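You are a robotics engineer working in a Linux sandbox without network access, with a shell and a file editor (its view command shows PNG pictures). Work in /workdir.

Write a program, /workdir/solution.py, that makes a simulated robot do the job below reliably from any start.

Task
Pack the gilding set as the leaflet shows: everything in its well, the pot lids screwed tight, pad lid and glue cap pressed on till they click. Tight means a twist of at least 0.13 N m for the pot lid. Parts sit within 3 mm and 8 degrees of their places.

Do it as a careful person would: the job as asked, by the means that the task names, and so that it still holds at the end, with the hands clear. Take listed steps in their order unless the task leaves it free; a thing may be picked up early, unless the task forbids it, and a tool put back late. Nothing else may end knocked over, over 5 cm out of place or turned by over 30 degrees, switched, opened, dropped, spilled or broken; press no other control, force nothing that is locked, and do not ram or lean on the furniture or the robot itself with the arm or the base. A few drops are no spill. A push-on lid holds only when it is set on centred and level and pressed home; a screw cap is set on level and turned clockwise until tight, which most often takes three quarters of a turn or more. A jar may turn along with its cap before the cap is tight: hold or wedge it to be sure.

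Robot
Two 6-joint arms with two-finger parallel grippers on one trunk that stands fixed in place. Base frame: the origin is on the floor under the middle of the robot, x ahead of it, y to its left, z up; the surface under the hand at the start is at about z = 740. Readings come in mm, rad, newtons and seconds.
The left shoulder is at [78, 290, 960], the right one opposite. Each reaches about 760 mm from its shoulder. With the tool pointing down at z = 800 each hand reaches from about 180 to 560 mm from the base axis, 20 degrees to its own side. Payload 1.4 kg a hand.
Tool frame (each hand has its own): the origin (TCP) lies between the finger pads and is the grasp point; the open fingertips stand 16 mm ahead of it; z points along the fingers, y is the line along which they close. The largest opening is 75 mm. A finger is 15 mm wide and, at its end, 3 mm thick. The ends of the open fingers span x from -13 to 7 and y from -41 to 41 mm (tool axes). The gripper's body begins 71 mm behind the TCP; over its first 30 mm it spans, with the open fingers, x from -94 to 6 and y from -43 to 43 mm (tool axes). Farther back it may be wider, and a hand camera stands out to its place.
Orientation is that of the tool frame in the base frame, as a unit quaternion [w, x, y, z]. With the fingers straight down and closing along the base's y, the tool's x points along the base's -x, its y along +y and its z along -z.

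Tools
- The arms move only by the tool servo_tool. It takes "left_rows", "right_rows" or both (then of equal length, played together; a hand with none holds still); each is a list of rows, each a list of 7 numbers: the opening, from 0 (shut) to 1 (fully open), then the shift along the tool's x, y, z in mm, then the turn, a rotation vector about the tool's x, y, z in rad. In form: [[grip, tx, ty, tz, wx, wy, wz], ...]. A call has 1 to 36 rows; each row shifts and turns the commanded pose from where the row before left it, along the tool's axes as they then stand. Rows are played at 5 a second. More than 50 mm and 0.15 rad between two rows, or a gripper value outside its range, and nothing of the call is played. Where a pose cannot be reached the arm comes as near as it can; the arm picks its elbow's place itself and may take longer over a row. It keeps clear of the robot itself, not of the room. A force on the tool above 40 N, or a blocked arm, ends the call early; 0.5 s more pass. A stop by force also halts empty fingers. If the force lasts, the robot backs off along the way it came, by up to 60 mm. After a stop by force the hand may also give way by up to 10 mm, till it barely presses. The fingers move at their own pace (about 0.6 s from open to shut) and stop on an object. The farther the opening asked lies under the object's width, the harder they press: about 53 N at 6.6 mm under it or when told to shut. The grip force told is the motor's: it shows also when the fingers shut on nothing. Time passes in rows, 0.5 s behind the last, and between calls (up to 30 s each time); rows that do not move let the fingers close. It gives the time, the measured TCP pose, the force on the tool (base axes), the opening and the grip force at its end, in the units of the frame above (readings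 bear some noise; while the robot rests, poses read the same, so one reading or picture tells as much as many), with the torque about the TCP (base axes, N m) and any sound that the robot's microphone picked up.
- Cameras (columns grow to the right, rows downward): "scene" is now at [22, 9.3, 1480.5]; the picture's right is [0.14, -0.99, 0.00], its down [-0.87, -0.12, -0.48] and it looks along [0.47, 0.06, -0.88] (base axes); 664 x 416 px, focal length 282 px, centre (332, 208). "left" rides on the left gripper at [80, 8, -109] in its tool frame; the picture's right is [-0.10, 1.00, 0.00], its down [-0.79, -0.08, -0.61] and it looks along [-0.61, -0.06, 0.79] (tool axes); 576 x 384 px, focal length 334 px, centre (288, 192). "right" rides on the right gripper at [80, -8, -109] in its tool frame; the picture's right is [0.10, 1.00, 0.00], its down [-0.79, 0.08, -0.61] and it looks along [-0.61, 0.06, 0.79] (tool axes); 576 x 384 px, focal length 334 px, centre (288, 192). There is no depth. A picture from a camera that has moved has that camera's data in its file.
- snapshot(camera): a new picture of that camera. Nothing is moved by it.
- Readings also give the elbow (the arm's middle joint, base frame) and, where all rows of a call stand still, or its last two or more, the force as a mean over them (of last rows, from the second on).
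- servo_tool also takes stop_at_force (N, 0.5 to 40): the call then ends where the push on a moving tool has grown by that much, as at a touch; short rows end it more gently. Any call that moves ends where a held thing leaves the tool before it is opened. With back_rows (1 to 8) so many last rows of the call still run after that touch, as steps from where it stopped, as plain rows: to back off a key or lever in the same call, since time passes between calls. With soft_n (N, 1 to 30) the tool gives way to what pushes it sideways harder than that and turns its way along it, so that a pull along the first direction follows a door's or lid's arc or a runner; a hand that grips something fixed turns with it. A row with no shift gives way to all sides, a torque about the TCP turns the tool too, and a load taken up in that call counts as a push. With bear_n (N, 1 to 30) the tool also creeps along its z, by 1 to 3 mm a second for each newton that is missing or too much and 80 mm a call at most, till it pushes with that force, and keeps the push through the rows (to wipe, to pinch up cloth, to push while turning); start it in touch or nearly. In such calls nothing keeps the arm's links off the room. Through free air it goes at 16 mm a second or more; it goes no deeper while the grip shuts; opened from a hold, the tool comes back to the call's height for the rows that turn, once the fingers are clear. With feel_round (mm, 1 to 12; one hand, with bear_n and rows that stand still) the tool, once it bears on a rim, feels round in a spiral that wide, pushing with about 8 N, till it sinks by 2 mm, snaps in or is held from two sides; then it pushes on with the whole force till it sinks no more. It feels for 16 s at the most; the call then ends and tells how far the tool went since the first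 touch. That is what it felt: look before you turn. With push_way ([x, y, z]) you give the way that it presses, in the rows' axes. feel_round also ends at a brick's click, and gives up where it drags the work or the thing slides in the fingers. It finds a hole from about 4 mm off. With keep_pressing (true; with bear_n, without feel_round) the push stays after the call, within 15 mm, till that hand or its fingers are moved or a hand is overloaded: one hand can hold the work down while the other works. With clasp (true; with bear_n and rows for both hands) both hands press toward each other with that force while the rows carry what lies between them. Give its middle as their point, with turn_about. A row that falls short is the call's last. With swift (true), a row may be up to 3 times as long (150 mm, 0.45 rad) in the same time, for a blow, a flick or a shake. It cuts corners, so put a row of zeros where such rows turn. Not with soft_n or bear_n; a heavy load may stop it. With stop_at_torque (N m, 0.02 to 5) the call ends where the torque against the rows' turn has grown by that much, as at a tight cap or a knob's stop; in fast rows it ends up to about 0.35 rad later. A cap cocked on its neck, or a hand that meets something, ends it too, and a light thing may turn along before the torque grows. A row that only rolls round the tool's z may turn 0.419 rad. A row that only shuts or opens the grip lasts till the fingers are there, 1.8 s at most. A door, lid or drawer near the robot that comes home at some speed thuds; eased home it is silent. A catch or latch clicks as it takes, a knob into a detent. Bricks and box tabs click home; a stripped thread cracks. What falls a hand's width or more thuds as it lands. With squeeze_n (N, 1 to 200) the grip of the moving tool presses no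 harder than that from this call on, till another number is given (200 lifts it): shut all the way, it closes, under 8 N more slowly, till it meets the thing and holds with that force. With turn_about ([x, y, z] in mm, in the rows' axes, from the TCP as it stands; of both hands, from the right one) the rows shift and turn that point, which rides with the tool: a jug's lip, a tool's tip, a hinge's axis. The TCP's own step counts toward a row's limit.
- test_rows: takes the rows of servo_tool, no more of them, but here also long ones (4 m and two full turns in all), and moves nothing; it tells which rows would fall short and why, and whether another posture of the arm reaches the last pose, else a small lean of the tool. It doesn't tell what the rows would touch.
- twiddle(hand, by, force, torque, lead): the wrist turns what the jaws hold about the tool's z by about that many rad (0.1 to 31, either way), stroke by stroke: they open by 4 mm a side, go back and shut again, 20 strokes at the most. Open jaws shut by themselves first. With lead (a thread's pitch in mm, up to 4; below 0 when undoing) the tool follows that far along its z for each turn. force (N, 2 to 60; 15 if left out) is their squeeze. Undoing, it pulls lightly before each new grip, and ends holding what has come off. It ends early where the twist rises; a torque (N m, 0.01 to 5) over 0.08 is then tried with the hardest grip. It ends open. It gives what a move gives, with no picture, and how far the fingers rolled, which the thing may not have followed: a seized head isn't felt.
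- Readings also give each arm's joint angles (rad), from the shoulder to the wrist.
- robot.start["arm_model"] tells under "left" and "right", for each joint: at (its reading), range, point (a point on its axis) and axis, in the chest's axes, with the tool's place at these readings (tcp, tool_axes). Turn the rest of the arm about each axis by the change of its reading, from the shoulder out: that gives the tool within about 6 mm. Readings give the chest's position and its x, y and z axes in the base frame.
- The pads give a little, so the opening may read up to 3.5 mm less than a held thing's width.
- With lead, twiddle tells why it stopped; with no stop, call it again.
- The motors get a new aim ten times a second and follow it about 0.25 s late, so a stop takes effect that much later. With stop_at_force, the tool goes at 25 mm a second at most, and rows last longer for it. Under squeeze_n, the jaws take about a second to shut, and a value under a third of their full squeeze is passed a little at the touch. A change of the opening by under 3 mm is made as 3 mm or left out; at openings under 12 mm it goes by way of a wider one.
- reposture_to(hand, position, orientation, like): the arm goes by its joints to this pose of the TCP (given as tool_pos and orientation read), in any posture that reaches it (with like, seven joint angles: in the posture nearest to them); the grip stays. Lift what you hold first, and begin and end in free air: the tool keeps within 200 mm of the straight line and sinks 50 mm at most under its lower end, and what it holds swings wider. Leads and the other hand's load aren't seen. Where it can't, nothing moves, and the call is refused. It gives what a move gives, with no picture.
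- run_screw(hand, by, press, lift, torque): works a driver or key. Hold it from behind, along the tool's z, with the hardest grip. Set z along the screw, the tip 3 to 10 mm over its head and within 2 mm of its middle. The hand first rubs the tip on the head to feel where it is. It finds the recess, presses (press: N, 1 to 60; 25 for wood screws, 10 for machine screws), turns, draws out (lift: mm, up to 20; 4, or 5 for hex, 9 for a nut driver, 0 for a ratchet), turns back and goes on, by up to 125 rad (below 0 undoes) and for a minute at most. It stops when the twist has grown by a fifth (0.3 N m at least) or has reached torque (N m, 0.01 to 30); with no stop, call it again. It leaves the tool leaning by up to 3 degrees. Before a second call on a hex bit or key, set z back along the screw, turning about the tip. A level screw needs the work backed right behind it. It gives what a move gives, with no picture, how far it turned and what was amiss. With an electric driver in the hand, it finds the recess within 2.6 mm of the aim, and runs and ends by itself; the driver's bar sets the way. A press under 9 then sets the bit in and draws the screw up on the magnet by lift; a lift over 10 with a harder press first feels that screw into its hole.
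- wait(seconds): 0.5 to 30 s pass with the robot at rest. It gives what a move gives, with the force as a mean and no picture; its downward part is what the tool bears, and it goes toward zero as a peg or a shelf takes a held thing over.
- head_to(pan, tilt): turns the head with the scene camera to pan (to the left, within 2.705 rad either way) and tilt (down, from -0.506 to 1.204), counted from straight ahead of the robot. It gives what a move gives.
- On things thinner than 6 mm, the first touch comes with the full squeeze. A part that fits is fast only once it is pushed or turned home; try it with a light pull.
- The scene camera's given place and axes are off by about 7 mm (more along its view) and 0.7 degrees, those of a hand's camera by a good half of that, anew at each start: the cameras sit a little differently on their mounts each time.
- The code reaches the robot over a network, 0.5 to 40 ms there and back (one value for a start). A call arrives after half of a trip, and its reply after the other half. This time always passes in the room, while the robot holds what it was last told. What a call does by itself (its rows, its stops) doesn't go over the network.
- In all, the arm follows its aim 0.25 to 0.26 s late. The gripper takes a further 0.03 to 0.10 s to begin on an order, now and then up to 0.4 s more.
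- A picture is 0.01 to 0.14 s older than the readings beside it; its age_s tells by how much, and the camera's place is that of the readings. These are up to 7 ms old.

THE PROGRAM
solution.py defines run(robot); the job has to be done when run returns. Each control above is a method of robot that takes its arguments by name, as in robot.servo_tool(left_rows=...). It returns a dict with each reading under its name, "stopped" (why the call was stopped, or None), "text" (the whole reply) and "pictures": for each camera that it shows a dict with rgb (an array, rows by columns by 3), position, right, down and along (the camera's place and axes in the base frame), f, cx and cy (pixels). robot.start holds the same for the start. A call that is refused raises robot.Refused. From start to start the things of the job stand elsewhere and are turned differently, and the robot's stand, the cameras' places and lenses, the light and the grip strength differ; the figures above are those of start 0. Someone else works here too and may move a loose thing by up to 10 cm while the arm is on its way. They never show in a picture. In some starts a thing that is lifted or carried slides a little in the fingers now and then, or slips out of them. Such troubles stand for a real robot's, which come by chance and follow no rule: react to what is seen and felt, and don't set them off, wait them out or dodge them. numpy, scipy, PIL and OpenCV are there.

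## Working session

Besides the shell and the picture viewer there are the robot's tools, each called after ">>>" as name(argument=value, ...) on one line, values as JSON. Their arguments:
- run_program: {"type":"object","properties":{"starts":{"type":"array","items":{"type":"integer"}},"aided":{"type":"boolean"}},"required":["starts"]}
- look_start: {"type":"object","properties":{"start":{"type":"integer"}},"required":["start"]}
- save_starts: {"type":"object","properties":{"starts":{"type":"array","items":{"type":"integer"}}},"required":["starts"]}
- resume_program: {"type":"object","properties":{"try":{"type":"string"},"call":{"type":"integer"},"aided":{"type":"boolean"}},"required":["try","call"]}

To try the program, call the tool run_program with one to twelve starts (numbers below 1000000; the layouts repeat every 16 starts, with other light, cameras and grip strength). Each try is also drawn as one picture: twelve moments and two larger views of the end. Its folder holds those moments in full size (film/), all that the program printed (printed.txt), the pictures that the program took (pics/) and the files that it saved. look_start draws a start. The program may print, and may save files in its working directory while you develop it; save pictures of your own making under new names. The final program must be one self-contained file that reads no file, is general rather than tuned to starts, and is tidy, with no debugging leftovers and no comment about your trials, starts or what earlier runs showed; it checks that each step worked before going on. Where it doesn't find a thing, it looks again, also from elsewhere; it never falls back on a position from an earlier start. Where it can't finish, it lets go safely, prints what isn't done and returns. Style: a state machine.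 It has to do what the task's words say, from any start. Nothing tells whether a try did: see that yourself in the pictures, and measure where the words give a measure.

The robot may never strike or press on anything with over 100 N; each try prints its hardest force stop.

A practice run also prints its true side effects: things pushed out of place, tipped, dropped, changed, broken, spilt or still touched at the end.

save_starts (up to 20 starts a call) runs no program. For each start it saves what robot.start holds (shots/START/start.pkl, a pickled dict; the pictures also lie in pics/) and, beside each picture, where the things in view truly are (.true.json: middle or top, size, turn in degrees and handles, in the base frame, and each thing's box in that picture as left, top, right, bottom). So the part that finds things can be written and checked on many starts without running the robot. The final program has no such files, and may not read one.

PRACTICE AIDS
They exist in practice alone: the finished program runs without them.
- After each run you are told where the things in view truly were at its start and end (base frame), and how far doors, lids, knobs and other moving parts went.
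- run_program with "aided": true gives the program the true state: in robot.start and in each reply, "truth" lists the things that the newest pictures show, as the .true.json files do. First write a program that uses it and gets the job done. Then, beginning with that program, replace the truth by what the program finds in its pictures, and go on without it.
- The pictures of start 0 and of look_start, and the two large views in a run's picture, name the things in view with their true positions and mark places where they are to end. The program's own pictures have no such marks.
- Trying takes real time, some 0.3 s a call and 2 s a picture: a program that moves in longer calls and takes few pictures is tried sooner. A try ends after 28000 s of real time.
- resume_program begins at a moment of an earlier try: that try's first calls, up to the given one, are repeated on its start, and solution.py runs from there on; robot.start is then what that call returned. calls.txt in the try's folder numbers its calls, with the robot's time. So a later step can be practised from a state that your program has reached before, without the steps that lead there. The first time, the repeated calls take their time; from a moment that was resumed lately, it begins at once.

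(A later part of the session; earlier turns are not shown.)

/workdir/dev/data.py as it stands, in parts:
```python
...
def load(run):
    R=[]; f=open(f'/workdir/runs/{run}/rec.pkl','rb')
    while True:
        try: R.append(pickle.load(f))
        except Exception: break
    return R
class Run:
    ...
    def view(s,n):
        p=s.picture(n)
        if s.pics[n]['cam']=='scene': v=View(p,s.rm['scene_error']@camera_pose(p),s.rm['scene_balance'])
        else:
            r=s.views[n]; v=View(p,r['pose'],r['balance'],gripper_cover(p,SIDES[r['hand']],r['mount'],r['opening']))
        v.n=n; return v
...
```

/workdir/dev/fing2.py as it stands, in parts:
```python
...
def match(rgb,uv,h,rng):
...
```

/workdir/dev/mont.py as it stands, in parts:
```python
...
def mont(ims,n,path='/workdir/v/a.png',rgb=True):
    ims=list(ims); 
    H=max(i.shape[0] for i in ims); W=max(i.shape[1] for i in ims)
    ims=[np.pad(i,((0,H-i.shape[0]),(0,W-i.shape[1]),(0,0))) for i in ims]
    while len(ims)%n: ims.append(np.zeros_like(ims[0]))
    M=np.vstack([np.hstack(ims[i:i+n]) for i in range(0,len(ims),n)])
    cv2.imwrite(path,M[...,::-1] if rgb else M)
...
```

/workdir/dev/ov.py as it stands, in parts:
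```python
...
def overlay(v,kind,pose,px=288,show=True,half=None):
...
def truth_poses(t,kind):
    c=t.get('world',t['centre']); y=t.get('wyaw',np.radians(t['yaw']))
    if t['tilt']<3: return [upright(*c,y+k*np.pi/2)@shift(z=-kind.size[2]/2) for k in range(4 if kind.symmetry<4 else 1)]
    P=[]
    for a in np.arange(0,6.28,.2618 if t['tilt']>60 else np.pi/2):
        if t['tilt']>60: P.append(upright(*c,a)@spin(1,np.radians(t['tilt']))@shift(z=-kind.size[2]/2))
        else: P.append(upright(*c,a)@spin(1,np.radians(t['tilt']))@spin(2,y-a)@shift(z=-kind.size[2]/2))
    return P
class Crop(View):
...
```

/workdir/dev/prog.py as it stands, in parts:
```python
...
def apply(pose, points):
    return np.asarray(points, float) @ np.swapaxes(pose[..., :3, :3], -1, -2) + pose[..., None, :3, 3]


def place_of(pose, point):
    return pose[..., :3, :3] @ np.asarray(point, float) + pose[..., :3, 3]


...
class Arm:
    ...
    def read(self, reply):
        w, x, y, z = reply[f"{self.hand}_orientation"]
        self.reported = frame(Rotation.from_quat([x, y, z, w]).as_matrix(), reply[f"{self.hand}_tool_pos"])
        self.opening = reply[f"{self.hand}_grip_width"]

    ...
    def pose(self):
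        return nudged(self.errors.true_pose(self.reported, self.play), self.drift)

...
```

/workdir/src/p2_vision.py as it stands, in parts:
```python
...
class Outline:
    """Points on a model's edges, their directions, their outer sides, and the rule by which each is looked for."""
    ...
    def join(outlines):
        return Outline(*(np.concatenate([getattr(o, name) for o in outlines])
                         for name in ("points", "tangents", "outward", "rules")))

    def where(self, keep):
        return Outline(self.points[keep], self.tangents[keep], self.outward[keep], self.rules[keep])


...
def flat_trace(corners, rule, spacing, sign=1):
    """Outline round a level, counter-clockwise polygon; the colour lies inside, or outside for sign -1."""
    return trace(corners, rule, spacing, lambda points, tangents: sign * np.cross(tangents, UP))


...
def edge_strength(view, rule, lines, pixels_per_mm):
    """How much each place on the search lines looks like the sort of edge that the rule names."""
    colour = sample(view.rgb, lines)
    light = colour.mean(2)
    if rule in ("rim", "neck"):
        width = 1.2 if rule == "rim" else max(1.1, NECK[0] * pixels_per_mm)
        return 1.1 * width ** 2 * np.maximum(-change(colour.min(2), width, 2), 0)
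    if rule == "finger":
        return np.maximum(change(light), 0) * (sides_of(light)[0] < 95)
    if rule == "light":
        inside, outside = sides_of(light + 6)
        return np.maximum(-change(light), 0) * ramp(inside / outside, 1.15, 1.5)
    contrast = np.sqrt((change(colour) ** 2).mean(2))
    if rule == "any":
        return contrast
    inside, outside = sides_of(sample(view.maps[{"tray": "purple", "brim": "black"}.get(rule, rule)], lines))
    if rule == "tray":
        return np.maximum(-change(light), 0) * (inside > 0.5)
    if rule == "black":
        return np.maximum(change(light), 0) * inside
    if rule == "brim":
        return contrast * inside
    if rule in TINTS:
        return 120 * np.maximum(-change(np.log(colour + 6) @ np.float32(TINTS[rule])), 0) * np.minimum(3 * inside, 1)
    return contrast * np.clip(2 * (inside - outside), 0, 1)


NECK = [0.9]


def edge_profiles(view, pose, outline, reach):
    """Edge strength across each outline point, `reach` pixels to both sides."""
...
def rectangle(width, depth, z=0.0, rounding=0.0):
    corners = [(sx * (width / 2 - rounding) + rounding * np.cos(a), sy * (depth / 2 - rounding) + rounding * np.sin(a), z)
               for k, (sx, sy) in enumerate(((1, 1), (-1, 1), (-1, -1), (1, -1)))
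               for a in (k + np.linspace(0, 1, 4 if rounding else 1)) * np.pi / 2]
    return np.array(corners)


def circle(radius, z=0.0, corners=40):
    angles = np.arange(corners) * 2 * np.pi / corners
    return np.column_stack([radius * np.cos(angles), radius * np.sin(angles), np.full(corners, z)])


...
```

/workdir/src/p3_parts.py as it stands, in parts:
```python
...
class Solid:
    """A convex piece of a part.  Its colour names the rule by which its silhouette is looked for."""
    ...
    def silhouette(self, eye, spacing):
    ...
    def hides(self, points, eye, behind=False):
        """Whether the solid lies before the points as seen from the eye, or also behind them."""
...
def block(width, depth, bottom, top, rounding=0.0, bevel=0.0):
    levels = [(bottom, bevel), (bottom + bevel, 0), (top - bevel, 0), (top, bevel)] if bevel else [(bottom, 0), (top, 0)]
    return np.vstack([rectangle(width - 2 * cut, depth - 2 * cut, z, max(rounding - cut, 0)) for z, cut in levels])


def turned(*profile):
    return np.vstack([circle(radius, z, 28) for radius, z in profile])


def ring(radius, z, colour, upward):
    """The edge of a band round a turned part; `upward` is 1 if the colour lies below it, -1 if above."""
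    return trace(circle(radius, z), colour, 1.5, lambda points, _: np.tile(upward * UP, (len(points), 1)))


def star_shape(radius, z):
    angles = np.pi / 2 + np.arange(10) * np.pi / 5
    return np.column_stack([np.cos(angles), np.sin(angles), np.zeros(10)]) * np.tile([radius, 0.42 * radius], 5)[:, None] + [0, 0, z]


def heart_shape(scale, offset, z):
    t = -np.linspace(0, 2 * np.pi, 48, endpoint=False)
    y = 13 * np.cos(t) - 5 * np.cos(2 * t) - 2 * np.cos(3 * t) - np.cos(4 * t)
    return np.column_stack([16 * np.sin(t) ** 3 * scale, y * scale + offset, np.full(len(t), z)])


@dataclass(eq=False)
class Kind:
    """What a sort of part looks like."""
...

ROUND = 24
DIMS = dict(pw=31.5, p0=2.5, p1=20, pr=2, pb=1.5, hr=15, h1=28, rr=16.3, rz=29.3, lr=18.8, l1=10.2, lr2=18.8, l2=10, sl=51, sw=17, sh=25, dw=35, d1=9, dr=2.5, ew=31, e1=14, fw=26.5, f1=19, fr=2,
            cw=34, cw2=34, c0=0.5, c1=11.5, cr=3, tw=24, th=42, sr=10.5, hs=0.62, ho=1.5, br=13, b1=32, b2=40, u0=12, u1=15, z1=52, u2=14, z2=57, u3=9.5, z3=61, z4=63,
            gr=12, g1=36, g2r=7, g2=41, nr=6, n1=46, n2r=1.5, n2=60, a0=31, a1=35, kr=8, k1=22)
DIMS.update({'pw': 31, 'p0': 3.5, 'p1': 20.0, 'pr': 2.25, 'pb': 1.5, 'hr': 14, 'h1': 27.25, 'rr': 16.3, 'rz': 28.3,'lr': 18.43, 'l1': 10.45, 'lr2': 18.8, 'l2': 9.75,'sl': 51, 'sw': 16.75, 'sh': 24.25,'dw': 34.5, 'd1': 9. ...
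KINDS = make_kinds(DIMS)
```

```bash
cd /workdir; cat dev/build.py dev/rec.py dev/x_survey.py dev/data.py dev/ov.py dev/gather.py dev/acc.py dev/opt.py dev/mont.py; head -40 layouts.txt
```

```text
import glob,sys
src=''.join(open(f).read() for f in sorted(glob.glob('/workdir/src/p*.py')))
open('/workdir/dev/prog.py','w').write(src)
if len(sys.argv)>1:
    extra='' if sys.argv[1]=='final' else open('/workdir/dev/rec.py').read()+(open(sys.argv[1]).read() if sys.argv[1]!='dev' else '')
    open('/workdir/solution.py','w').write(src+extra)


# ---- development recorder
import pickle, time
np.set_printoptions(precision=2, suppress=True, linewidth=200)
_LOG = open("log.txt", "w"); _REC = open("rec.pkl", "wb")
def log(*a):
    print(*a, file=_LOG); _LOG.flush()
def rec(**k):
    pickle.dump(k, _REC); _REC.flush()
def fmt(v): return np.array2string(np.asarray(v) * [1, 1, 1, 57.3, 57.3, 57.3])
class Spy:
    def __init__(s, robot): s._r = robot; s.start = robot.start; s.n = 0; s.t = 0; s.truth = robot.start.get("truth"); s.last = robot.start
    def __getattr__(s, name):
        f = getattr(s._r, name)
        if name == "Refused": return f
        def call(**k):
            r = f(**k); s.n += 1; s.t = r.get("time_s", s.t)
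            if r.get("truth") is not None and name == "snapshot": s.truth = r["truth"]
            if name != "snapshot":
                s.last = r
                extra = [l for l in r["text"].split("\n") if not l.startswith(("time_s", "left_", "right_", "chest", "head pan", "left joints allow", "right joints allow", "truth"))]
                if extra or r.get("stopped"): log(f"  [{s.n} {s.t}] {name}", {a: b for a, b in k.items() if "rows" not in a}, "STOP:", r.get("stopped"), "|", " / ".join(extra)[:400])
            else:
                p = r["pictures"][k["camera"]]
                rec(kind="pic", n=s.n, cam=k["camera"], meta={a: b for a, b in p.items() if a != "rgb"}, truth=r.get("truth"))
            return r
        return call
_look = Arm.look
def _rec_look(self):
    v = _look(self); v.n = self.robot.n
    rec(kind="view", n=v.n, hand=self.hand, pose=v.pose, mount=self.mount, opening=self.opening, balance=self.balance, reported=self.reported, play=self.play.copy())
    return v
Arm.look = _rec_look
_st = Job.sight_tray
def _sight(self, arm, view, **k):
    before = arm.pose; t = time.time(); fit, ok = _st(self, arm, view, **k)
    log("tray", arm.hand, view.n, ok, round(fit.share, 2), int(fit.count), "pred err", fmt(gap(before, view.pose @ inv(arm.mount))), "res", fmt(gap(arm.pose, view.pose @ inv(arm.mount))), round(time.time() - t, 2))
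    return fit, ok
Job.sight_tray = _sight
def run(robot):
    robot = Spy(robot); job = Job(robot); job.find_room()
    log("tray", job.room.tray[:3, 3], "leaflet", job.room.leaflet[:3, 3], heading(job.room.leaflet))
    for arm in job.arms.values():
        job.calibrate(arm)
        rec(kind="survey", n=[v.n for v in job.survey(arm)])
        job.park(arm, job.blind_heights()); arm.set_grip(75)
    job.scene_view()
    rec(kind="room", tray=job.room.tray, leaflet=job.room.leaflet, scene_error=job.scene_error, scene_balance=job.scene_balance, start_truth=robot.start.get("truth"))
    pickle.dump(dict(tray=job.room.tray, leaflet=job.room.leaflet, scene_error=job.scene_error, scene_balance=job.scene_balance, arms={h: dict(weights=a.errors.weights, samples=a.errors.samples, mount=a.mount, balance=a.balance) for h, a in job.arms.items()}), open("state.pkl", "wb"))
import pickle,cv2,numpy as np,json,glob
import prog
from prog import *
np.set_printoptions(precision=2,suppress=True,linewidth=200)
def load(run):
    R=[]; f=open(f'/workdir/runs/{run}/rec.pkl','rb')
    while True:
        try: R.append(pickle.load(f))
        except Exception: break
    return R
class Run:
    def __init__(s,run):
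        s.run=run; s.R=load(run); s.pics={r['n']:r for r in s.R if r['kind']=='pic'}; s.views={r['n']:r for r in s.R if r['kind']=='view'}
        import os
        fs=sorted((f for f in glob.glob(f'/workdir/runs/{run}/pics/*.png') if not os.path.basename(f).startswith('000_')),key=lambda f:int(os.path.basename(f).split('_')[0])); s.files=dict(zip(sorted(s.pics),fs[len(fs)-len(s.pics):]))
        rm=[r for r in s.R if r['kind']=='room']
        if rm: s.rm=rm[0]; s.room=Room(s.rm['tray'],s.rm['leaflet'])
    def picture(s,n):
        r=s.pics[n]; return dict(r['meta'],rgb=cv2.imread(s.files[n])[...,::-1].copy())
    def view(s,n):
        p=s.picture(n)
        if s.pics[n]['cam']=='scene': v=View(p,s.rm['scene_error']@camera_pose(p),s.rm['scene_balance'])
        else:
            r=s.views[n]; v=View(p,r['pose'],r['balance'],gripper_cover(p,SIDES[r['hand']],r['mount'],r['opening']))
        v.n=n; return v
    def survey(s): return [n for r in s.R if r['kind']=='survey' for n in r['n']]
    def truth(s):
        T={}
        for tr in [s.rm.get('start_truth') or []]+[r['truth'] or [] for r in s.pics.values()]:
            for t in tr: T[t['name'],tuple(t['centre'])]=t
        c=[t for t in T.values() if 'insert' in t['name']]
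        if c: c=np.array(c[0]['centre'][:2])
        else: c=np.round((s.room.tray[:2,3]-[32,0])/50)*50+[32,0]
        W=s.room.tray@inv(upright(*c,768,-np.pi/2))
        return [dict(t,world=place_of(W,t['centre']),wyaw=np.radians(t['yaw'])+heading(W)) for t in T.values() if 'gilding' not in t['name']]
from data import *
from mont import *
NAMES={'pot lid':'lid','set sponge':'sponge','felt glue pad':'pad','glue pad lid':'pad lid','new star stamp':'star','new heart stamp':'heart','stubby dusting brush':'brush','tacky glue dropper':'dropper','dropper cap':'cap',**{f'{c} flake pot':f'{c} pot' for c in('magenta','gold','blue','green')}}
def overlay(v,kind,pose,px=288,show=True,half=None):
    c=v.project(place_of(pose,(0,0,kind.size[2]/2))); d=norm(v.pose[:3,3]-pose[:3,3])
    r=int((half or (norm(kind.size)*.55))*v.focal/d); k=px/(2*r)
    M=np.array([[-k,0,px/2+k*c[0]],[0,-k,px/2+k*c[1]]]); im=cv2.warpAffine(np.clip(v.rgb,0,255).astype(np.uint8),M,(px,px),flags=cv2.INTER_CUBIC)
    if show:
        o=kind.outline(v,pose)
        if len(o.points):
          t,n,w,seen=match_edges(v,pose,o,1.5); P=v.project(apply(pose,o.points))
          for p,q,ww,s in zip(P,t,w,seen):
            a=M@[*p,1]; cv2.circle(im,(int(a[0]*4),int(a[1]*4)),4,(90,90,255) if not s else (0,255,0) if ww>.5 and norm(p-q)<1 else (255,0,0),-1,cv2.LINE_AA,2)
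    return im
def truth_poses(t,kind):
    c=t.get('world',t['centre']); y=t.get('wyaw',np.radians(t['yaw']))
    if t['tilt']<3: return [upright(*c,y+k*np.pi/2)@shift(z=-kind.size[2]/2) for k in range(4 if kind.symmetry<4 else 1)]
    P=[]
    for a in np.arange(0,6.28,.2618 if t['tilt']>60 else np.pi/2):
        if t['tilt']>60: P.append(upright(*c,a)@spin(1,np.radians(t['tilt']))@shift(z=-kind.size[2]/2))
        else: P.append(upright(*c,a)@spin(1,np.radians(t['tilt']))@spin(2,y-a)@shift(z=-kind.size[2]/2))
    return P
class Crop(View):
    def __init__(s,o):
        s.rgb=o['rgb'].astype(np.float32); s.pose=o['pose']; s.focal=o['f']; s.centre=o['centre']; s.open=o['open'].astype(np.float32)
        s.maps=colour_maps(s.rgb,o['level'])
from ov import *
obs=[]
def add(v,things,run,tray):
    f=fit_pose([v],tray,lambda *_:TRAY_OUTLINE,(8,4,2,1.5),[2,2,2,.006,.006,.006],pivot=place_of(inv(tray),v.pose[:3,3]))
    good=f.share>.7 and f.count>200
    if good: v.pose=tray@inv(f.pose)@v.pose
    for t in things:
        if t['name'] not in NAMES: continue
        k=KINDS[NAMES[t['name']]]; c=np.array(t.get('world',t['centre'])); p=v.project(c); d=norm(v.pose[:3,3]-c)
        r=int(norm(k.size)*.6*v.focal/d)+8; x,y=int(p[0]),int(p[1])
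        if not(r*.7<x<576-r*.7 and r*.7<y<384-r*.7 and d<330): continue
        x0,y0=max(x-r-8,0),max(y-r-8,0); sl=np.s_[y0:y+r+8,x0:x+r+8]
        if v.open[max(y-r//2,0):y+r//2,max(x-r//2,0):x+r//2].mean()<.97: continue
        obs.append(dict(name=k.name,rgb=v.rgb[sl].astype(np.float16),open=v.open[sl]>0,level=np.percentile(v.rgb[::4,::4].mean(2)+6,75),pose=v.pose,f=v.focal,centre=v.centre-[x0,y0],t=t,d=d,run=run,good=good))
for e in pickle.load(open('close.pkl','rb')): add(View(e['pic'],e['pose'],e['bal'],e['cov']),e['things'],e['run'],e['tray'])
for s in range(8):
    r=Run(f'009_start{s}'); T=r.truth()
    for n in r.views:
        if n in r.survey() or sum(1 for m in r.views if m<n and r.views[m]['hand']==r.views[n]['hand'])>3: add(r.view(n),T,r.run,r.room.tray)
pickle.dump(obs,open('obs.pkl','wb'))
import collections; print(collections.Counter(o['name'] for o in obs))
from ov import *
import sys
obs=pickle.load(open('obs.pkl','rb'))
def acc(g,K,show=True):
    O=[o for o in obs if (o['name']==g or g=='pot' and o['name'].endswith(' pot')) and o['t']['tilt']<3 and o['good']]; E=[]
    for o in O:
        v=Crop(o); k=K[o['name']]; pv=(0,0,k.size[2]/2)
        f,P=max(((fit_pose([v],P,k.outline,(6,3,2,1.5),[3,3,3,.1,.1,.1],pivot=pv),P) for P in truth_poses(o['t'],k)),key=lambda f:f[0].count)
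        if f.share<.3: continue
        e=gap(P@shift(*pv),f.pose@shift(*pv)); R=v.pose[:3,:3]; a=unit(P[:3,3]-v.pose[:3,3]); h=unit(a*[1,1,0]); l=np.cross(UP,h)
        E.append([e[:3]@h,e[:3]@l,e[2],e[:3]@a*150/o['d'],57*e[3:]@l,57*e[3:]@h,57*e[5],f.share])
    E=np.array(E); m=np.median(E,0)
    print(f'{g:8s}',len(O),len(E),'med',m,'mad',np.median(abs(E-m),0)[:7]*1.48)
if __name__=='__main__':
  print('away, side, z, along(scaled), pitch, roll, yaw, share')
  for g in sys.argv[1:] or ('pot','lid','sponge','pad','pad lid','star','heart','brush','dropper'): acc(g,KINDS)
from ov import *
import sys,os,time
obs=pickle.load(open('obs.pkl','rb')); D=dict(DIMS)
G={'pot':'pw p0 p1 pr pb hr h1 rr rz','lid':'lr l1 lr2 l2','sponge':'sl sw sh','pad':'dw d1 dr ew e1 fw f1 fr','pad lid':'cw cw2 c0 c1 cr','star':'sr tw th','heart':'hs ho tw th','brush':'br b1 b2 u0 u1 z1 u2 z2 u3 z3 z4','dropper':'gr g1 g2r g2 nr n1 n2r n2 a0 a1','cap':'kr k1'}
def sp(t): return [1.2,1.2,.5,*[.006 if t['tilt']<3 else .05]*2,.05]
for g in sys.argv[1:]:
    O=[o for o in obs if o['name']==g or g=='pot' and o['name'].endswith(' pot')]
    O=sorted(O,key=lambda o:o['d']+60*(not o['good']))[:26]; K=make_kinds(D)
    for o in O:
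        o['v']=Crop(o); k=K[o['name']]
        fs=[(fit_pose([o['v']],P,k.outline,(8,4,2,1.5),np.array(sp(o['t']))*2,pivot=(0,0,k.size[2]/2)),P) for P in truth_poses(o['t'],k)]
        f,P=max(fs,key=lambda f:f[0].count); o['fit']=f.pose; o['prior']=P if o['t']['tilt']<3 else f.pose; o['share']=f.share
    O=[o for o in O if o['share']>.3]
    def score(D,keep=False):
        K=make_kinds(D); tot=0
        for o in O:
            k=K[o['name']]; pv=(0,0,k.size[2]/2); f=fit_pose([o['v']],o['fit'],k.outline,(2,),sp(o['t']),o['prior'],pv)
            ol=k.outline(o['v'],f.pose); t,n,w,seen=match_edges(o['v'],f.pose,ol,2); m=((t-o['v'].project(apply(f.pose,ol.points)))*n).sum(1)
            tot+=(w*np.exp(-m**2/(2*.6**2))).sum()/max(seen.sum(),1)-.004*np.minimum((gap(f.pose@shift(*pv),o['prior']@shift(*pv))/sp(o['t']))**2,9).sum()
            if keep: o['fit']=f.pose
        return tot/len(O)
    best=score(D,True); b0=best
    for step in (1,.5,.5,.25,.12):
        for key in G[g].split():
            s=step*(.03 if key=='hs' else 1)
            for sg in (1,-1):
                n=0
                while n<3:
                    E=dict(D); E[key]=round(D[key]+sg*s,3)
                    if E[key]<=0 and key not in('c0','ho'): break
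                    sc=score(E)
                    if sc<=best+1e-3: break
                    D,best=E,sc; n+=1
                if n: break
        best=score(D,True)
    print(g,len(O),round(b0,3),round(best,3),{k:D[k] for k in G[g].split()},flush=True)
    K=make_kinds(D); pickle.dump([overlay(o['v'],K[o['name']],o['fit']) for o in O[:12:2]],open(f'/tmp/ov_{g}.pkl','wb'))
import cv2,numpy as np
def mont(ims,n,path='/workdir/v/a.png',rgb=True):
    ims=list(ims); 
    H=max(i.shape[0] for i in ims); W=max(i.shape[1] for i in ims)
    ims=[np.pad(i,((0,H-i.shape[0]),(0,W-i.shape[1]),(0,0))) for i in ims]
    while len(ims)%n: ims.append(np.zeros_like(ims[0]))
    M=np.vstack([np.hstack(ims[i:i+n]) for i in range(0,len(ims),n)])
    cv2.imwrite(path,M[...,::-1] if rgb else M)
def up(im,k): return cv2.resize(np.ascontiguousarray(im),None,fx=k,fy=k,interpolation=cv2.INTER_CUBIC)
START 0 ['time_s', 'things']
   blue flake pot [422.0, 301.0, 766.0] [36.0, 36.0, 30.0] -143.0 0 [751.0, 781.0] 
   felt glue pad [280.0, -93.0, 757.0] [35.0, 35.0, 19.0] -145.0 19 [740.0, 774.0] 
   glue pad lid [447.0, -230.0, 757.0] [35.0, 35.0, 12.0] -90.0 0 [751.0, 763.0] 
   gold flake pot [398.0, 407.0, 766.0] [36.0, 36.0, 30.0] 132.0 0 [751.0, 781.0] 
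   green flake pot [308.0, 442.0, 760.0] [36.0, 36.0, 30.0] 102.0 20 [740.0, 780.0] 
   magenta flake pot [598.0, 124.0, 766.0] [36.0, 36.0, 30.0] -96.0 0 [751.0, 781.0] 
   new heart stamp [474.0, -274.0, 772.0] [24.0, 24.0, 42.0] -1.0 0 [751.0, 793.0] 
   new star stamp [402.0, -303.0, 772.0] [24.0, 24.0, 42.0] 57.0 0 [751.0, 793.0] 
   pot lid [332.0, 350.0, 756.0] [38.0, 37.0, 11.0] -90.0 0 [751.0, 762.0] 
   pot lid [356.0, 74.0, 756.0] [38.0, 37.0, 11.0] 113.0 0 [751.0, 762.0] 
   pot lid [357.0, 261.0, 756.0] [38.0, 37.0, 11.0] -108.0 0 [751.0, 762.0] 
   pot lid [507.0, 480.0, 745.0] [38.0, 37.0, 11.0] -99.0 0 [740.0, 751.0] 
   set sponge [326.0, -236.0, 763.0] [17.0, 51.0, 25.0] 66.0 0 [751.0, 776.0] 
   set sponge [547.0, -198.0, 763.0] [17.0, 51.0, 25.0] -128.0 0 [751.0, 776.0] 
   stubby dusting brush [362.0, -62.0, 782.0] [30.0, 30.0, 63.0] -108.0 0 [751.0, 814.0] 
   tacky glue dropper [320.0, -342.0, 770.0] [24.0, 24.0, 60.0] -133.0 0 [740.0, 800.0] 
START 1 ['time_s', 'things']
   blue flake pot [464.0, 336.0, 766.0] [36.0, 36.0, 30.0] 80.0 0 [751.0, 781.0] 
   dropper cap [618.0, -67.0, 748.0] [16.0, 16.0, 22.0] 4.0 90 [740.0, 756.0] 
   felt glue pad [488.0, -411.0, 749.0] [35.0, 35.0, 19.0] -69.0 0 [740.0, 759.0] 
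   gilding set project board [447.0, 0.0, 748.0] [740.0, 310.0, 17.0] -90.0 0 [740.0, 757.0] 
   gold flake pot [400.0, 312.0, 766.0] [36.0, 36.0, 30.0] -46.0 0 [751.0, 781.0] 
   green flake pot [376.0, 233.0, 766.0] [36.0, 36.0, 30.0] 38.0 0 [751.0, 781.0] 
   new heart stamp [515.0, -347.0, 772.0] [24.0, 24.0, 42.0] 77.0 0 [751.0, 793.0] 
   new star stamp [412.0, -279.0, 772.0] [24.0, 24.0, 42.0] -48.0 0 [751.0, 793.0] 
   pot lid [287.0, 106.0, 755.0] [38.0, 37.0, 11.0] -66.0 32 [736.0, 773.0] 
   pot lid [332.0, 300.0, 756.0] [38.0, 37.0, 11.0] -90.0 0 [751.0, 762.0] 
   pot lid [365.0, 110.0, 756.0] [38.0, 37.0, 11.0] -123.0 0 [751.0, 762.0] 
   pot lid [552.0, 358.0, 756.0] [38.0, 37.0, 11.0] 117.0 0 [751.0, 762.0] 
   set sponge [332.0, -163.0, 763.0] [17.0, 51.0, 25.0] -32.0 0 [751.0, 776.0] 
   set sponge [347.0, -265.0, 763.0] [17.0, 51.0, 25.0] -90.0 0 [751.0, 776.0] 
   stubby dusting brush [632.0, -402.0, 754.0] [30.0, 30.0, 63.0] 56.0 88 [736.0, 773.0] 
   tacky glue dropper [643.0, -278.0, 752.0] [24.0, 24.0, 60.0] 92.0 90 [738.0, 766.0] 
START 2 ['time_s', 'things']
   blue flake pot [626.0, 421.0, 755.0] [36.0, 36.0, 30.0] 94.0 0 [740.0, 770.0] 
   felt glue pad [631.0, -215.0, 749.0] [35.0, 35.0, 19.0] 125.0 0 [740.0, 759.0] 
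   glue pad lid [464.0, -170.0, 757.0] [35.0, 35.0, 12.0] 158.0 0 [751.0, 763.0] 
   gold flake pot [426.0, 411.0, 766.0] [36.0, 36.0, 30.0] -52.0 0 [751.0, 781.0] 
   green flake pot [335.0, 179.0, 766.0] [36.0, 36.0, 30.0] 8.0 0 [751.0, 781.0] 
```

View /workdir/start0/pics/000_scene.png

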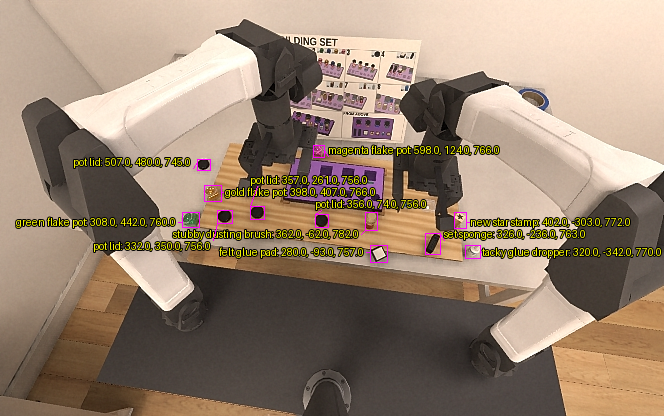

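```bash
cd /workdir; python - <<'E'
import re
cur=None
for l in open('layouts.txt'):
    if l.startswith('START'): print('\n'+l.split()[1],end=': '); continue
    m=re.match(r'\s*(.*?) \[(.*?)\] \[(.*?)\] (\S+) (\S+)',l)
    if m:
        c=[int(float(x)) for x in m[2].split(',')]
        n=m[1].replace('flake pot','').replace('pot lid','L').replace('set sponge','spg').replace('felt glue pad','pad').replace('glue pad lid','padlid').replace('new ','').replace(' stamp','').replace('stubby dusting ','').replace('tacky glue ','').replace('dropper cap','cap').replace('gilding set project ','').strip()
        print(f"{n}({c[0]},{c[1]}"+(f",t{m[5]}" if m[5]!='0' else '')+')',end=' ')
E
```

```text
0: blue(422,301) pad(280,-93,t19) padlid(447,-230) gold(398,407) green(308,442,t20) magenta(598,124) heart(474,-274) star(402,-303) L(332,350) L(356,74) L(357,261) L(507,480) spg(326,-236) spg(547,-198) brush(362,-62) dropper(320,-342) 
1: blue(464,336) cap(618,-67,t90) pad(488,-411) board(447,0) gold(400,312) green(376,233) heart(515,-347) star(412,-279) L(287,106,t32) L(332,300) L(365,110) L(552,358) spg(332,-163) spg(347,-265) brush(632,-402,t88) dropper(643,-278,t90) 
2: blue(626,421) pad(631,-215) padlid(464,-170) gold(426,411) green(335,179) magenta(267,374) heart(466,-240) star(394,-252) L(345,394) L(410,496) L(419,309) L(599,216) spg(264,-271) spg(335,-238) brush(460,-326) dropper(615,-22) 
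3: blue(562,309) pad(368,120) padlid(454,-216) gold(407,350) green(301,84) magenta(277,407,t21) heart(473,-299) star(356,-276) L(332,350) L(383,427,t28) L(473,278) L(568,232) spg(347,-215) spg(403,-343,t14) brush(290,-339) dropper(619,-349,t90) 
4: blue(419,450) pad(308,137) padlid(454,-161) gold(357,400) green(212,166,t90) magenta(244,346) heart(431,-213) star(312,-255) L(269,259) L(282,400) L(314,485,t20) L(682,405) spg(297,-165) spg(523,-94) brush(443,-316) dropper(584,-216) 
5: blue(650,389) pad(687,-159) padlid(505,-214) gold(457,400) green(362,241) magenta(329,452,t22) heart(555,-168) star(420,-222) L(328,170,t20) L(337,88,t32) L(448,456) L(537,461) spg(397,-165) spg(650,-64) brush(368,-296) dropper(639,118) 
6: blue(456,490,t17) cap(399,-292,t90) pad(534,-101) gold(359,441) green(297,102) magenta(222,298,t21) heart(447,-255) star(329,-247) L(222,389) L(282,400) L(418,372) L(556,325,t33) spg(280,-322) spg(337,-176) brush(467,-332) dropper(535,159) 
7: blue(687,440) pad(357,0) board(497,100) padlid(547,-185) gold(457,400) magenta(456,492,t20) heart(497,-235) star(426,-253) L(331,92,t23) L(358,211) L(395,419) L(648,194) spg(397,-165) spg(529,-319) brush(439,-81) dropper(675,-109) 
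8: blue(519,544) pad(549,-206) padlid(425,-113) gold(337,467) green(263,317) magenta(302,140) heart(397,-185) star(297,-185) L(280,502) L(290,400) L(428,490) L(575,450) spg(302,-247) spg(339,-170) brush(411,-246) dropper(293,16) 
9: blue(307,490,t22) pad(304,-2) padlid(447,-180) gold(384,419) green(581,300) magenta(413,333) heart(427,-237) star(347,-235) L(302,261) L(332,400) L(343,160) L(388,484,t20) spg(336,-175) spg(582,-102) brush(268,-93) dropper(655,-145) 
10: blue(590,294) cap(555,-313,t90) pad(538,-82) padlid(497,-180) gold(454,449) green(547,453) magenta(337,497) heart(525,-256) star(425,-242) L(382,400) L(417,158) L(678,357) spg(321,-19) spg(420,-174) brush(454,-313) dropper(698,-172,t90) 
11: blue(493,303) pad(413,-325) padlid(445,-179) gold(371,360) green(551,435) magenta(407,496) heart(404,-252) star(357,-234) L(207,345) L(265,195) L(340,433) L(493,457) spg(279,71) spg(290,-217) brush(346,-151) dropper(541,141) 
12: blue(685,318) pad(461,-382,t22) padlid(508,-317) gold(457,300) green(343,22) magenta(520,296) heart(553,-260) star(370,-303) L(390,267) L(582,186) L(628,414) L(651,81) spg(430,-304) spg(630,-285) brush(374,-398) dropper(637,26) 
13: blue(427,393,t16) cap(440,-172,t90) pad(390,-165) gold(457,300) green(324,77,t18) magenta(508,391,t20) heart(531,-357) star(414,-350) L(386,270) L(489,236) L(620,269) L(651,114) spg(349,-317) spg(462,-272) brush(554,-182) dropper(318,-129) 
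14: blue(249,385,t20) pad(455,-246) padlid(397,-280) gold(367,339) green(247,29) magenta(565,94,t23) heart(422,-346) star(356,-341) L(235,205,t29) L(282,300) L(539,305) L(545,186) spg(297,-265) spg(548,-214) brush(549,-388) dropper(544,36) 
15: blue(243,215) pad(557,-87,t27) padlid(447,-262) gold(373,296) green(538,393,t22) magenta(547,41) heart(397,-335) star(308,-308) L(236,157,t29) L(294,301) L(342,180) L(412,382,t22) spg(297,-96) spg(366,-289) brush(417,-403) dropper(219,-90) 
```

```bash
cd /workdir; python - <<'E'
s=open('src/p3_parts.py').read()
s=s.replace("'pw': 31, 'p0': 3.5, 'p1': 20.0, 'pr': 2.25, 'pb': 1.5, 'hr': 14, 'h1': 27.25, 'rr': 16.3, 'rz': 28.3,","'pw': 29.75, 'p0': 4.5, 'p1': 20.5, 'pr': 1.0, 'pb': 1.5, 'hr': 14, 'h1': 27.25, 'rr': 15.92, 'rz': 27.3,")
open('src/p3_parts.py','w').write(s)
E
python dev/build.py; cd dev; python acc.py pot; python - <<'E'
from ov import *
obs=pickle.load(open('obs.pkl','rb'))
O=sorted([o for o in obs if o['name'].endswith(' pot') and o['t']['tilt']<3 and o['good']],key=lambda o:o['d'])
print([int(o['d']) for o in O[:20]])
ims=[]
for o in O[:6]:
    v=Crop(o); k=KINDS[o['name']]; P=truth_poses(o['t'],k)[0]
    ims.append(overlay(v,k,P,400,show=False))
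mont(ims,3)
E
```

```text
away, side, z, along(scaled), pitch, roll, yaw, share
pot      23 23 med [-0.25  0.54 -1.44  0.44 -0.88 -0.39 -0.59  0.8 ] mad [1.09 0.74 1.67 1.   2.67 1.38 1.29]
[222, 237, 254, 260, 267, 275, 276, 276, 278, 282, 283, 287, 291, 297, 304, 310, 314, 315, 318, 322]
```

View /workdir/v/a.png

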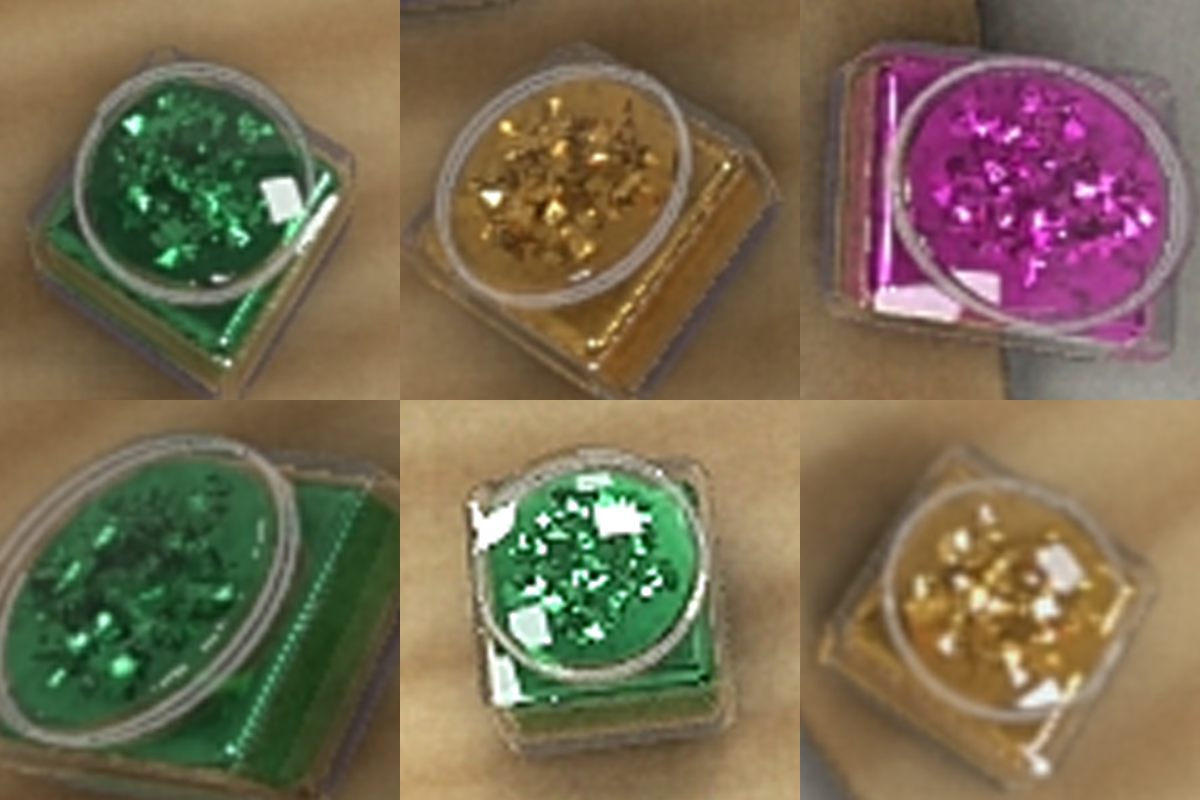

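```bash
cd /workdir; cp src/p3_parts.py dev/p3_dims_version.txt; python - <<'E'
s=open('src/p3_parts.py').read()
i=s.index('@dataclass(eq=False)\nclass Kind')
s=s[:i]+'''ROUND = 24


@dataclass(eq=False)
class Kind:
    """A sort of part: how often it repeats in a turn, the room that it takes, and what it looks like."""
    name: str
    symmetry: int
    body: Solid
    solids: list
    marks: list = field(default_factory=list)

    def __post_init__(self):
        self.size = np.ptp(self.body.corners, axis=0)
        self.middle = np.array([0, 0, self.size[2] / 2])

    def outline(self, view, pose):
        """The edges that a camera can see of the part."""
        eye = place_of(inv(pose), view.pose[:3, 3])
        spacing = max(1.5, 2.5 * norm(eye) / view.focal)
        outlines = []
        for solid in self.solids:
            if solid.colour:
                outline = solid.silhouette(eye, spacing)
                hidden = [other.hides(outline.points, eye, other.colour == solid.colour) for other in self.solids if other is not solid]
                outlines.append(outline.where(~np.any(hidden, 0)) if hidden else outline)
        for mark in self.marks:
            seen = np.arange(len(mark.points)) % round(spacing / 1.5) == 0
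            for solid in self.solids:
                seen &= ~solid.hides(mark.points, eye)
            outlines.append(mark.where(seen))
        return Outline.join(outlines)


def pot_kind(colour):
    return Kind(f"{colour} pot", 4, Solid(np.vstack([block(36, 36, 0, 22, 2), circle(16, 30, 12)])),
                [Solid(block(29.75, 29.75, 4.5, 20.5, 1, 1.5), colour), Solid(turned((14, 15), (14, 27.25)), colour)],
                [flat_trace(circle(15.9, 27.3), "neck", 1.5)])


POT_COLOURS = ("magenta", "gold", "blue", "green")
STAMP = block(23.6, 23.6, 0, 41.6, 1.5, 1)
KINDS = {kind.name: kind for kind in [
    *map(pot_kind, POT_COLOURS),
    Kind("lid", ROUND, Solid(turned((19, 0), (19, 11))),
         [Solid(turned((18.45, 0), (18.45, 10.45), (17.65, 11.25)), "black")], [flat_trace(circle(18.8, 9.75), "brim", 1.5)]),
    Kind("sponge", 2, Solid(block(51, 17, 0, 25)), [Solid(block(51, 16.75, 0, 24.25, 1.5, 1), "black")]),
    Kind("pad", 4, Solid(np.vstack([block(35, 35, 0, 10), rectangle(27, 27, 19)])),
         [Solid(block(34.5, 34.5, 0, 9.6, 1.5, 1), "black"), Solid(block(31.75, 31.75, 5, 14, 2), "black"),
          Solid(block(26, 26, 14, 18, 1), "light")]),
    Kind("pad lid", 4, Solid(block(35, 35, 0, 12)), [],
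         [flat_trace(rectangle(34.25, 34.25, 1, 3), "rim", 1.5), flat_trace(rectangle(34, 34, 11.5, 3), "rim", 1.5)]),
    Kind("star", 1, Solid(block(24, 24, 0, 42)), [Solid(STAMP, "any")], [flat_trace(star_shape(10.4, 41.6), "black", 1.5)]),
    Kind("heart", 1, Solid(block(24, 24, 0, 42)), [Solid(STAMP, "brown")], [flat_trace(heart_shape(0.59, 1, 41.6), "light", 1.5)]),
    Kind("brush", ROUND, Solid(turned((13, 0), (15, 55), (12, 63))),
         [Solid(turned((11.8, 0), (12.8, 1), (12.8, 29)), "red"), Solid(turned((12.8, 29), (12.8, 42.25)), "any"),
          Solid(turned((14, 42.25), (15.25, 55.1), (14.5, 58), (12.5, 61), (3, 63)), "any")], [ring(12.8, 29, "red", 1)]),
    Kind("dropper", ROUND, Solid(turned((12, 0), (12, 38), (2, 60))),
         [Solid(turned((11.1, 0), (12.1, 1), (12.1, 38), (7.25, 43)), "any"), Solid(turned((6, 43), (6, 47), (1.5, 59.6)), "any")],
         [ring(12.1, 31.1, "sky", -1), ring(12.1, 36.4, "sky", 1)]),
    Kind("cap", ROUND, Solid(turned((8, 0), (8, 22))), [Solid(turned((7.75, 0), (7.75, 20.9), (6.75, 21.9)), "sky")])]}


@dataclass(eq=False)
class Part:
    kind: Kind
    pose: np.ndarray

    @property
    def middle(self):
        return place_of(self.pose, self.kind.middle)

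    @property
    def corners(self):
        return apply(self.pose, self.kind.body.corners)


def in_sight(outline, pose, view, parts):
    """The piece of an outline that none of the parts hides."""
    for part in parts:
        local = inv(part.pose)
        grown = apply(local @ pose, outline.points) - part.kind.middle
        eye = place_of(local, view.pose[:3, 3]) - part.kind.middle
        outline = outline.where(~part.kind.body.hides(0.93 * grown + part.kind.middle, 0.93 * eye + part.kind.middle))
    return outline
'''
open('src/p3_parts.py','w').write(s)
s=open('src/p2_vision.py').read()
s=s.replace("NECK[0] * pixels_per_mm","0.9 * pixels_per_mm").replace("NECK = [0.9]\n\n\n","")
open('src/p2_vision.py','w').write(s)
E
python dev/build.py; cd dev; python acc.py; tail -5 ../runs/009_start0/calls.txt; cat ../runs/009_start0/log.txt | head -5; for s in 0 1 2 3 4 5 6 7; do grep -h "^tray \[" ../runs/009_start$s/log.txt; tail -1 ../runs/009_start$s/calls.txt; done
```

```text
away, side, z, along(scaled), pitch, roll, yaw, share
pot      23 23 med [-0.25  0.55 -1.42  0.34 -0.97 -0.42 -0.59  0.81] mad [1.12 0.7  1.6  0.96 2.68 1.24 1.26]
lid      31 31 med [ 1.    0.08 -0.86  0.65 -0.06  0.1   0.17  0.85] mad [1.27 0.81 1.02 0.68 2.4  0.68 1.85]
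sponge   18 18 med [ 1.89 -0.57 -0.17  0.48  0.22  0.34 -0.11  1.  ] mad [0.69 0.56 0.75 0.68 0.86 0.44 0.45]
pad      19 19 med [ 0.71  0.1   0.02  0.2  -0.05 -0.19 -0.22  0.8 ] mad [0.71 0.6  0.7  0.49 0.88 0.39 0.47]
pad lid  4 4 med [ 0.67 -0.53  0.43 -0.15  0.54 -0.42 -0.52  0.86] mad [0.66 0.48 0.56 0.18 0.05 0.33 0.34]
star     4 4 med [-0.57 -0.65  1.35 -0.7  -0.46  0.24 -0.04  0.81] mad [0.63 0.83 0.48 0.06 1.28 0.17 0.66]
heart    1 1 med [ 0.87  0.3  -0.75  0.58 -0.78  0.26  0.27  0.88] mad [0. 0. 0. 0. 0. 0. 0.]
brush    4 4 med [ 0.69 -0.08 -0.91  0.74 -0.92 -0.15  0.63  0.47] mad [0.57 0.72 0.31 0.28 1.86 0.23 1.46]
dropper  12 12 med [ 0.59 -0.22  0.2   0.1   0.67  0.16  0.54  0.68] mad [0.56 0.44 0.53 0.35 0.69 0.11 0.97]
91 152.3 s servo_tool
92 152.3 s snapshot
93 154.7 s servo_tool
94 156.7 s servo_tool
95 156.7 s snapshot
tray [494.18  63.14 768.  ] leaflet [676.65  62.29 740.  ] -1.3845726521227661
tray left 16 True 1.01 594 pred err [11.53 15.92  1.16  1.39  0.44 -0.26] res [ 0.02  0.01  0.    0.    0.07 -0.  ] 0.34
tray left 18 True 1.0 601 pred err [-0.24  4.25 -1.39 -0.24  0.3  -0.06] res [ 0.17  0.26  0.03 -0.    0.02  0.01] 0.2
tray left 20 True 1.0 445 pred err [ 0.34 -0.39  0.08  0.28 -0.11 -0.16] res [ 0.06 -0.    0.09  0.04 -0.   -0.04] 0.22
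tray left 22 True 1.0 672 pred err [-0.   -0.16 -1.84  0.28 -0.09  0.07] res [ 0.12 -0.23 -0.15  0.05 -0.06  0.02] 0.19
tray [494.18  63.14 768.  ] leaflet [676.65  62.29 740.  ] -1.3845726521227661
95 156.7 s snapshot
tray [484.03   0.89 768.  ] leaflet [644.03   2.06 740.  ] -1.5634895582606843
96 169.3 s snapshot
tray [483.43 108.33 768.  ] leaflet [672.28  94.69 740.  ] -1.6344570527044209
95 159.7 s snapshot
tray [487.94  48.43 768.  ] leaflet [635.19  92.19 740.  ] -1.5282630375030364
95 144.2 s snapshot
tray [428.79 104.16 768.  ] leaflet [625.71 140.12 740.  ] -1.4545107930967156
99 161.1 s snapshot
tray [523.13 106.85 768.  ] leaflet [732.43 138.64 740.  ] -1.647946518356541
95 129.6 s snapshot
tray [432.81 108.7  768.  ] leaflet [611.9 138.4 740. ] -1.6128064249917535
97 163.4 s snapshot
tray [544.09 103.98 768.  ] leaflet [704.09 104.   740.  ] -1.5706282338568331
96 138.7 s snapshot
```

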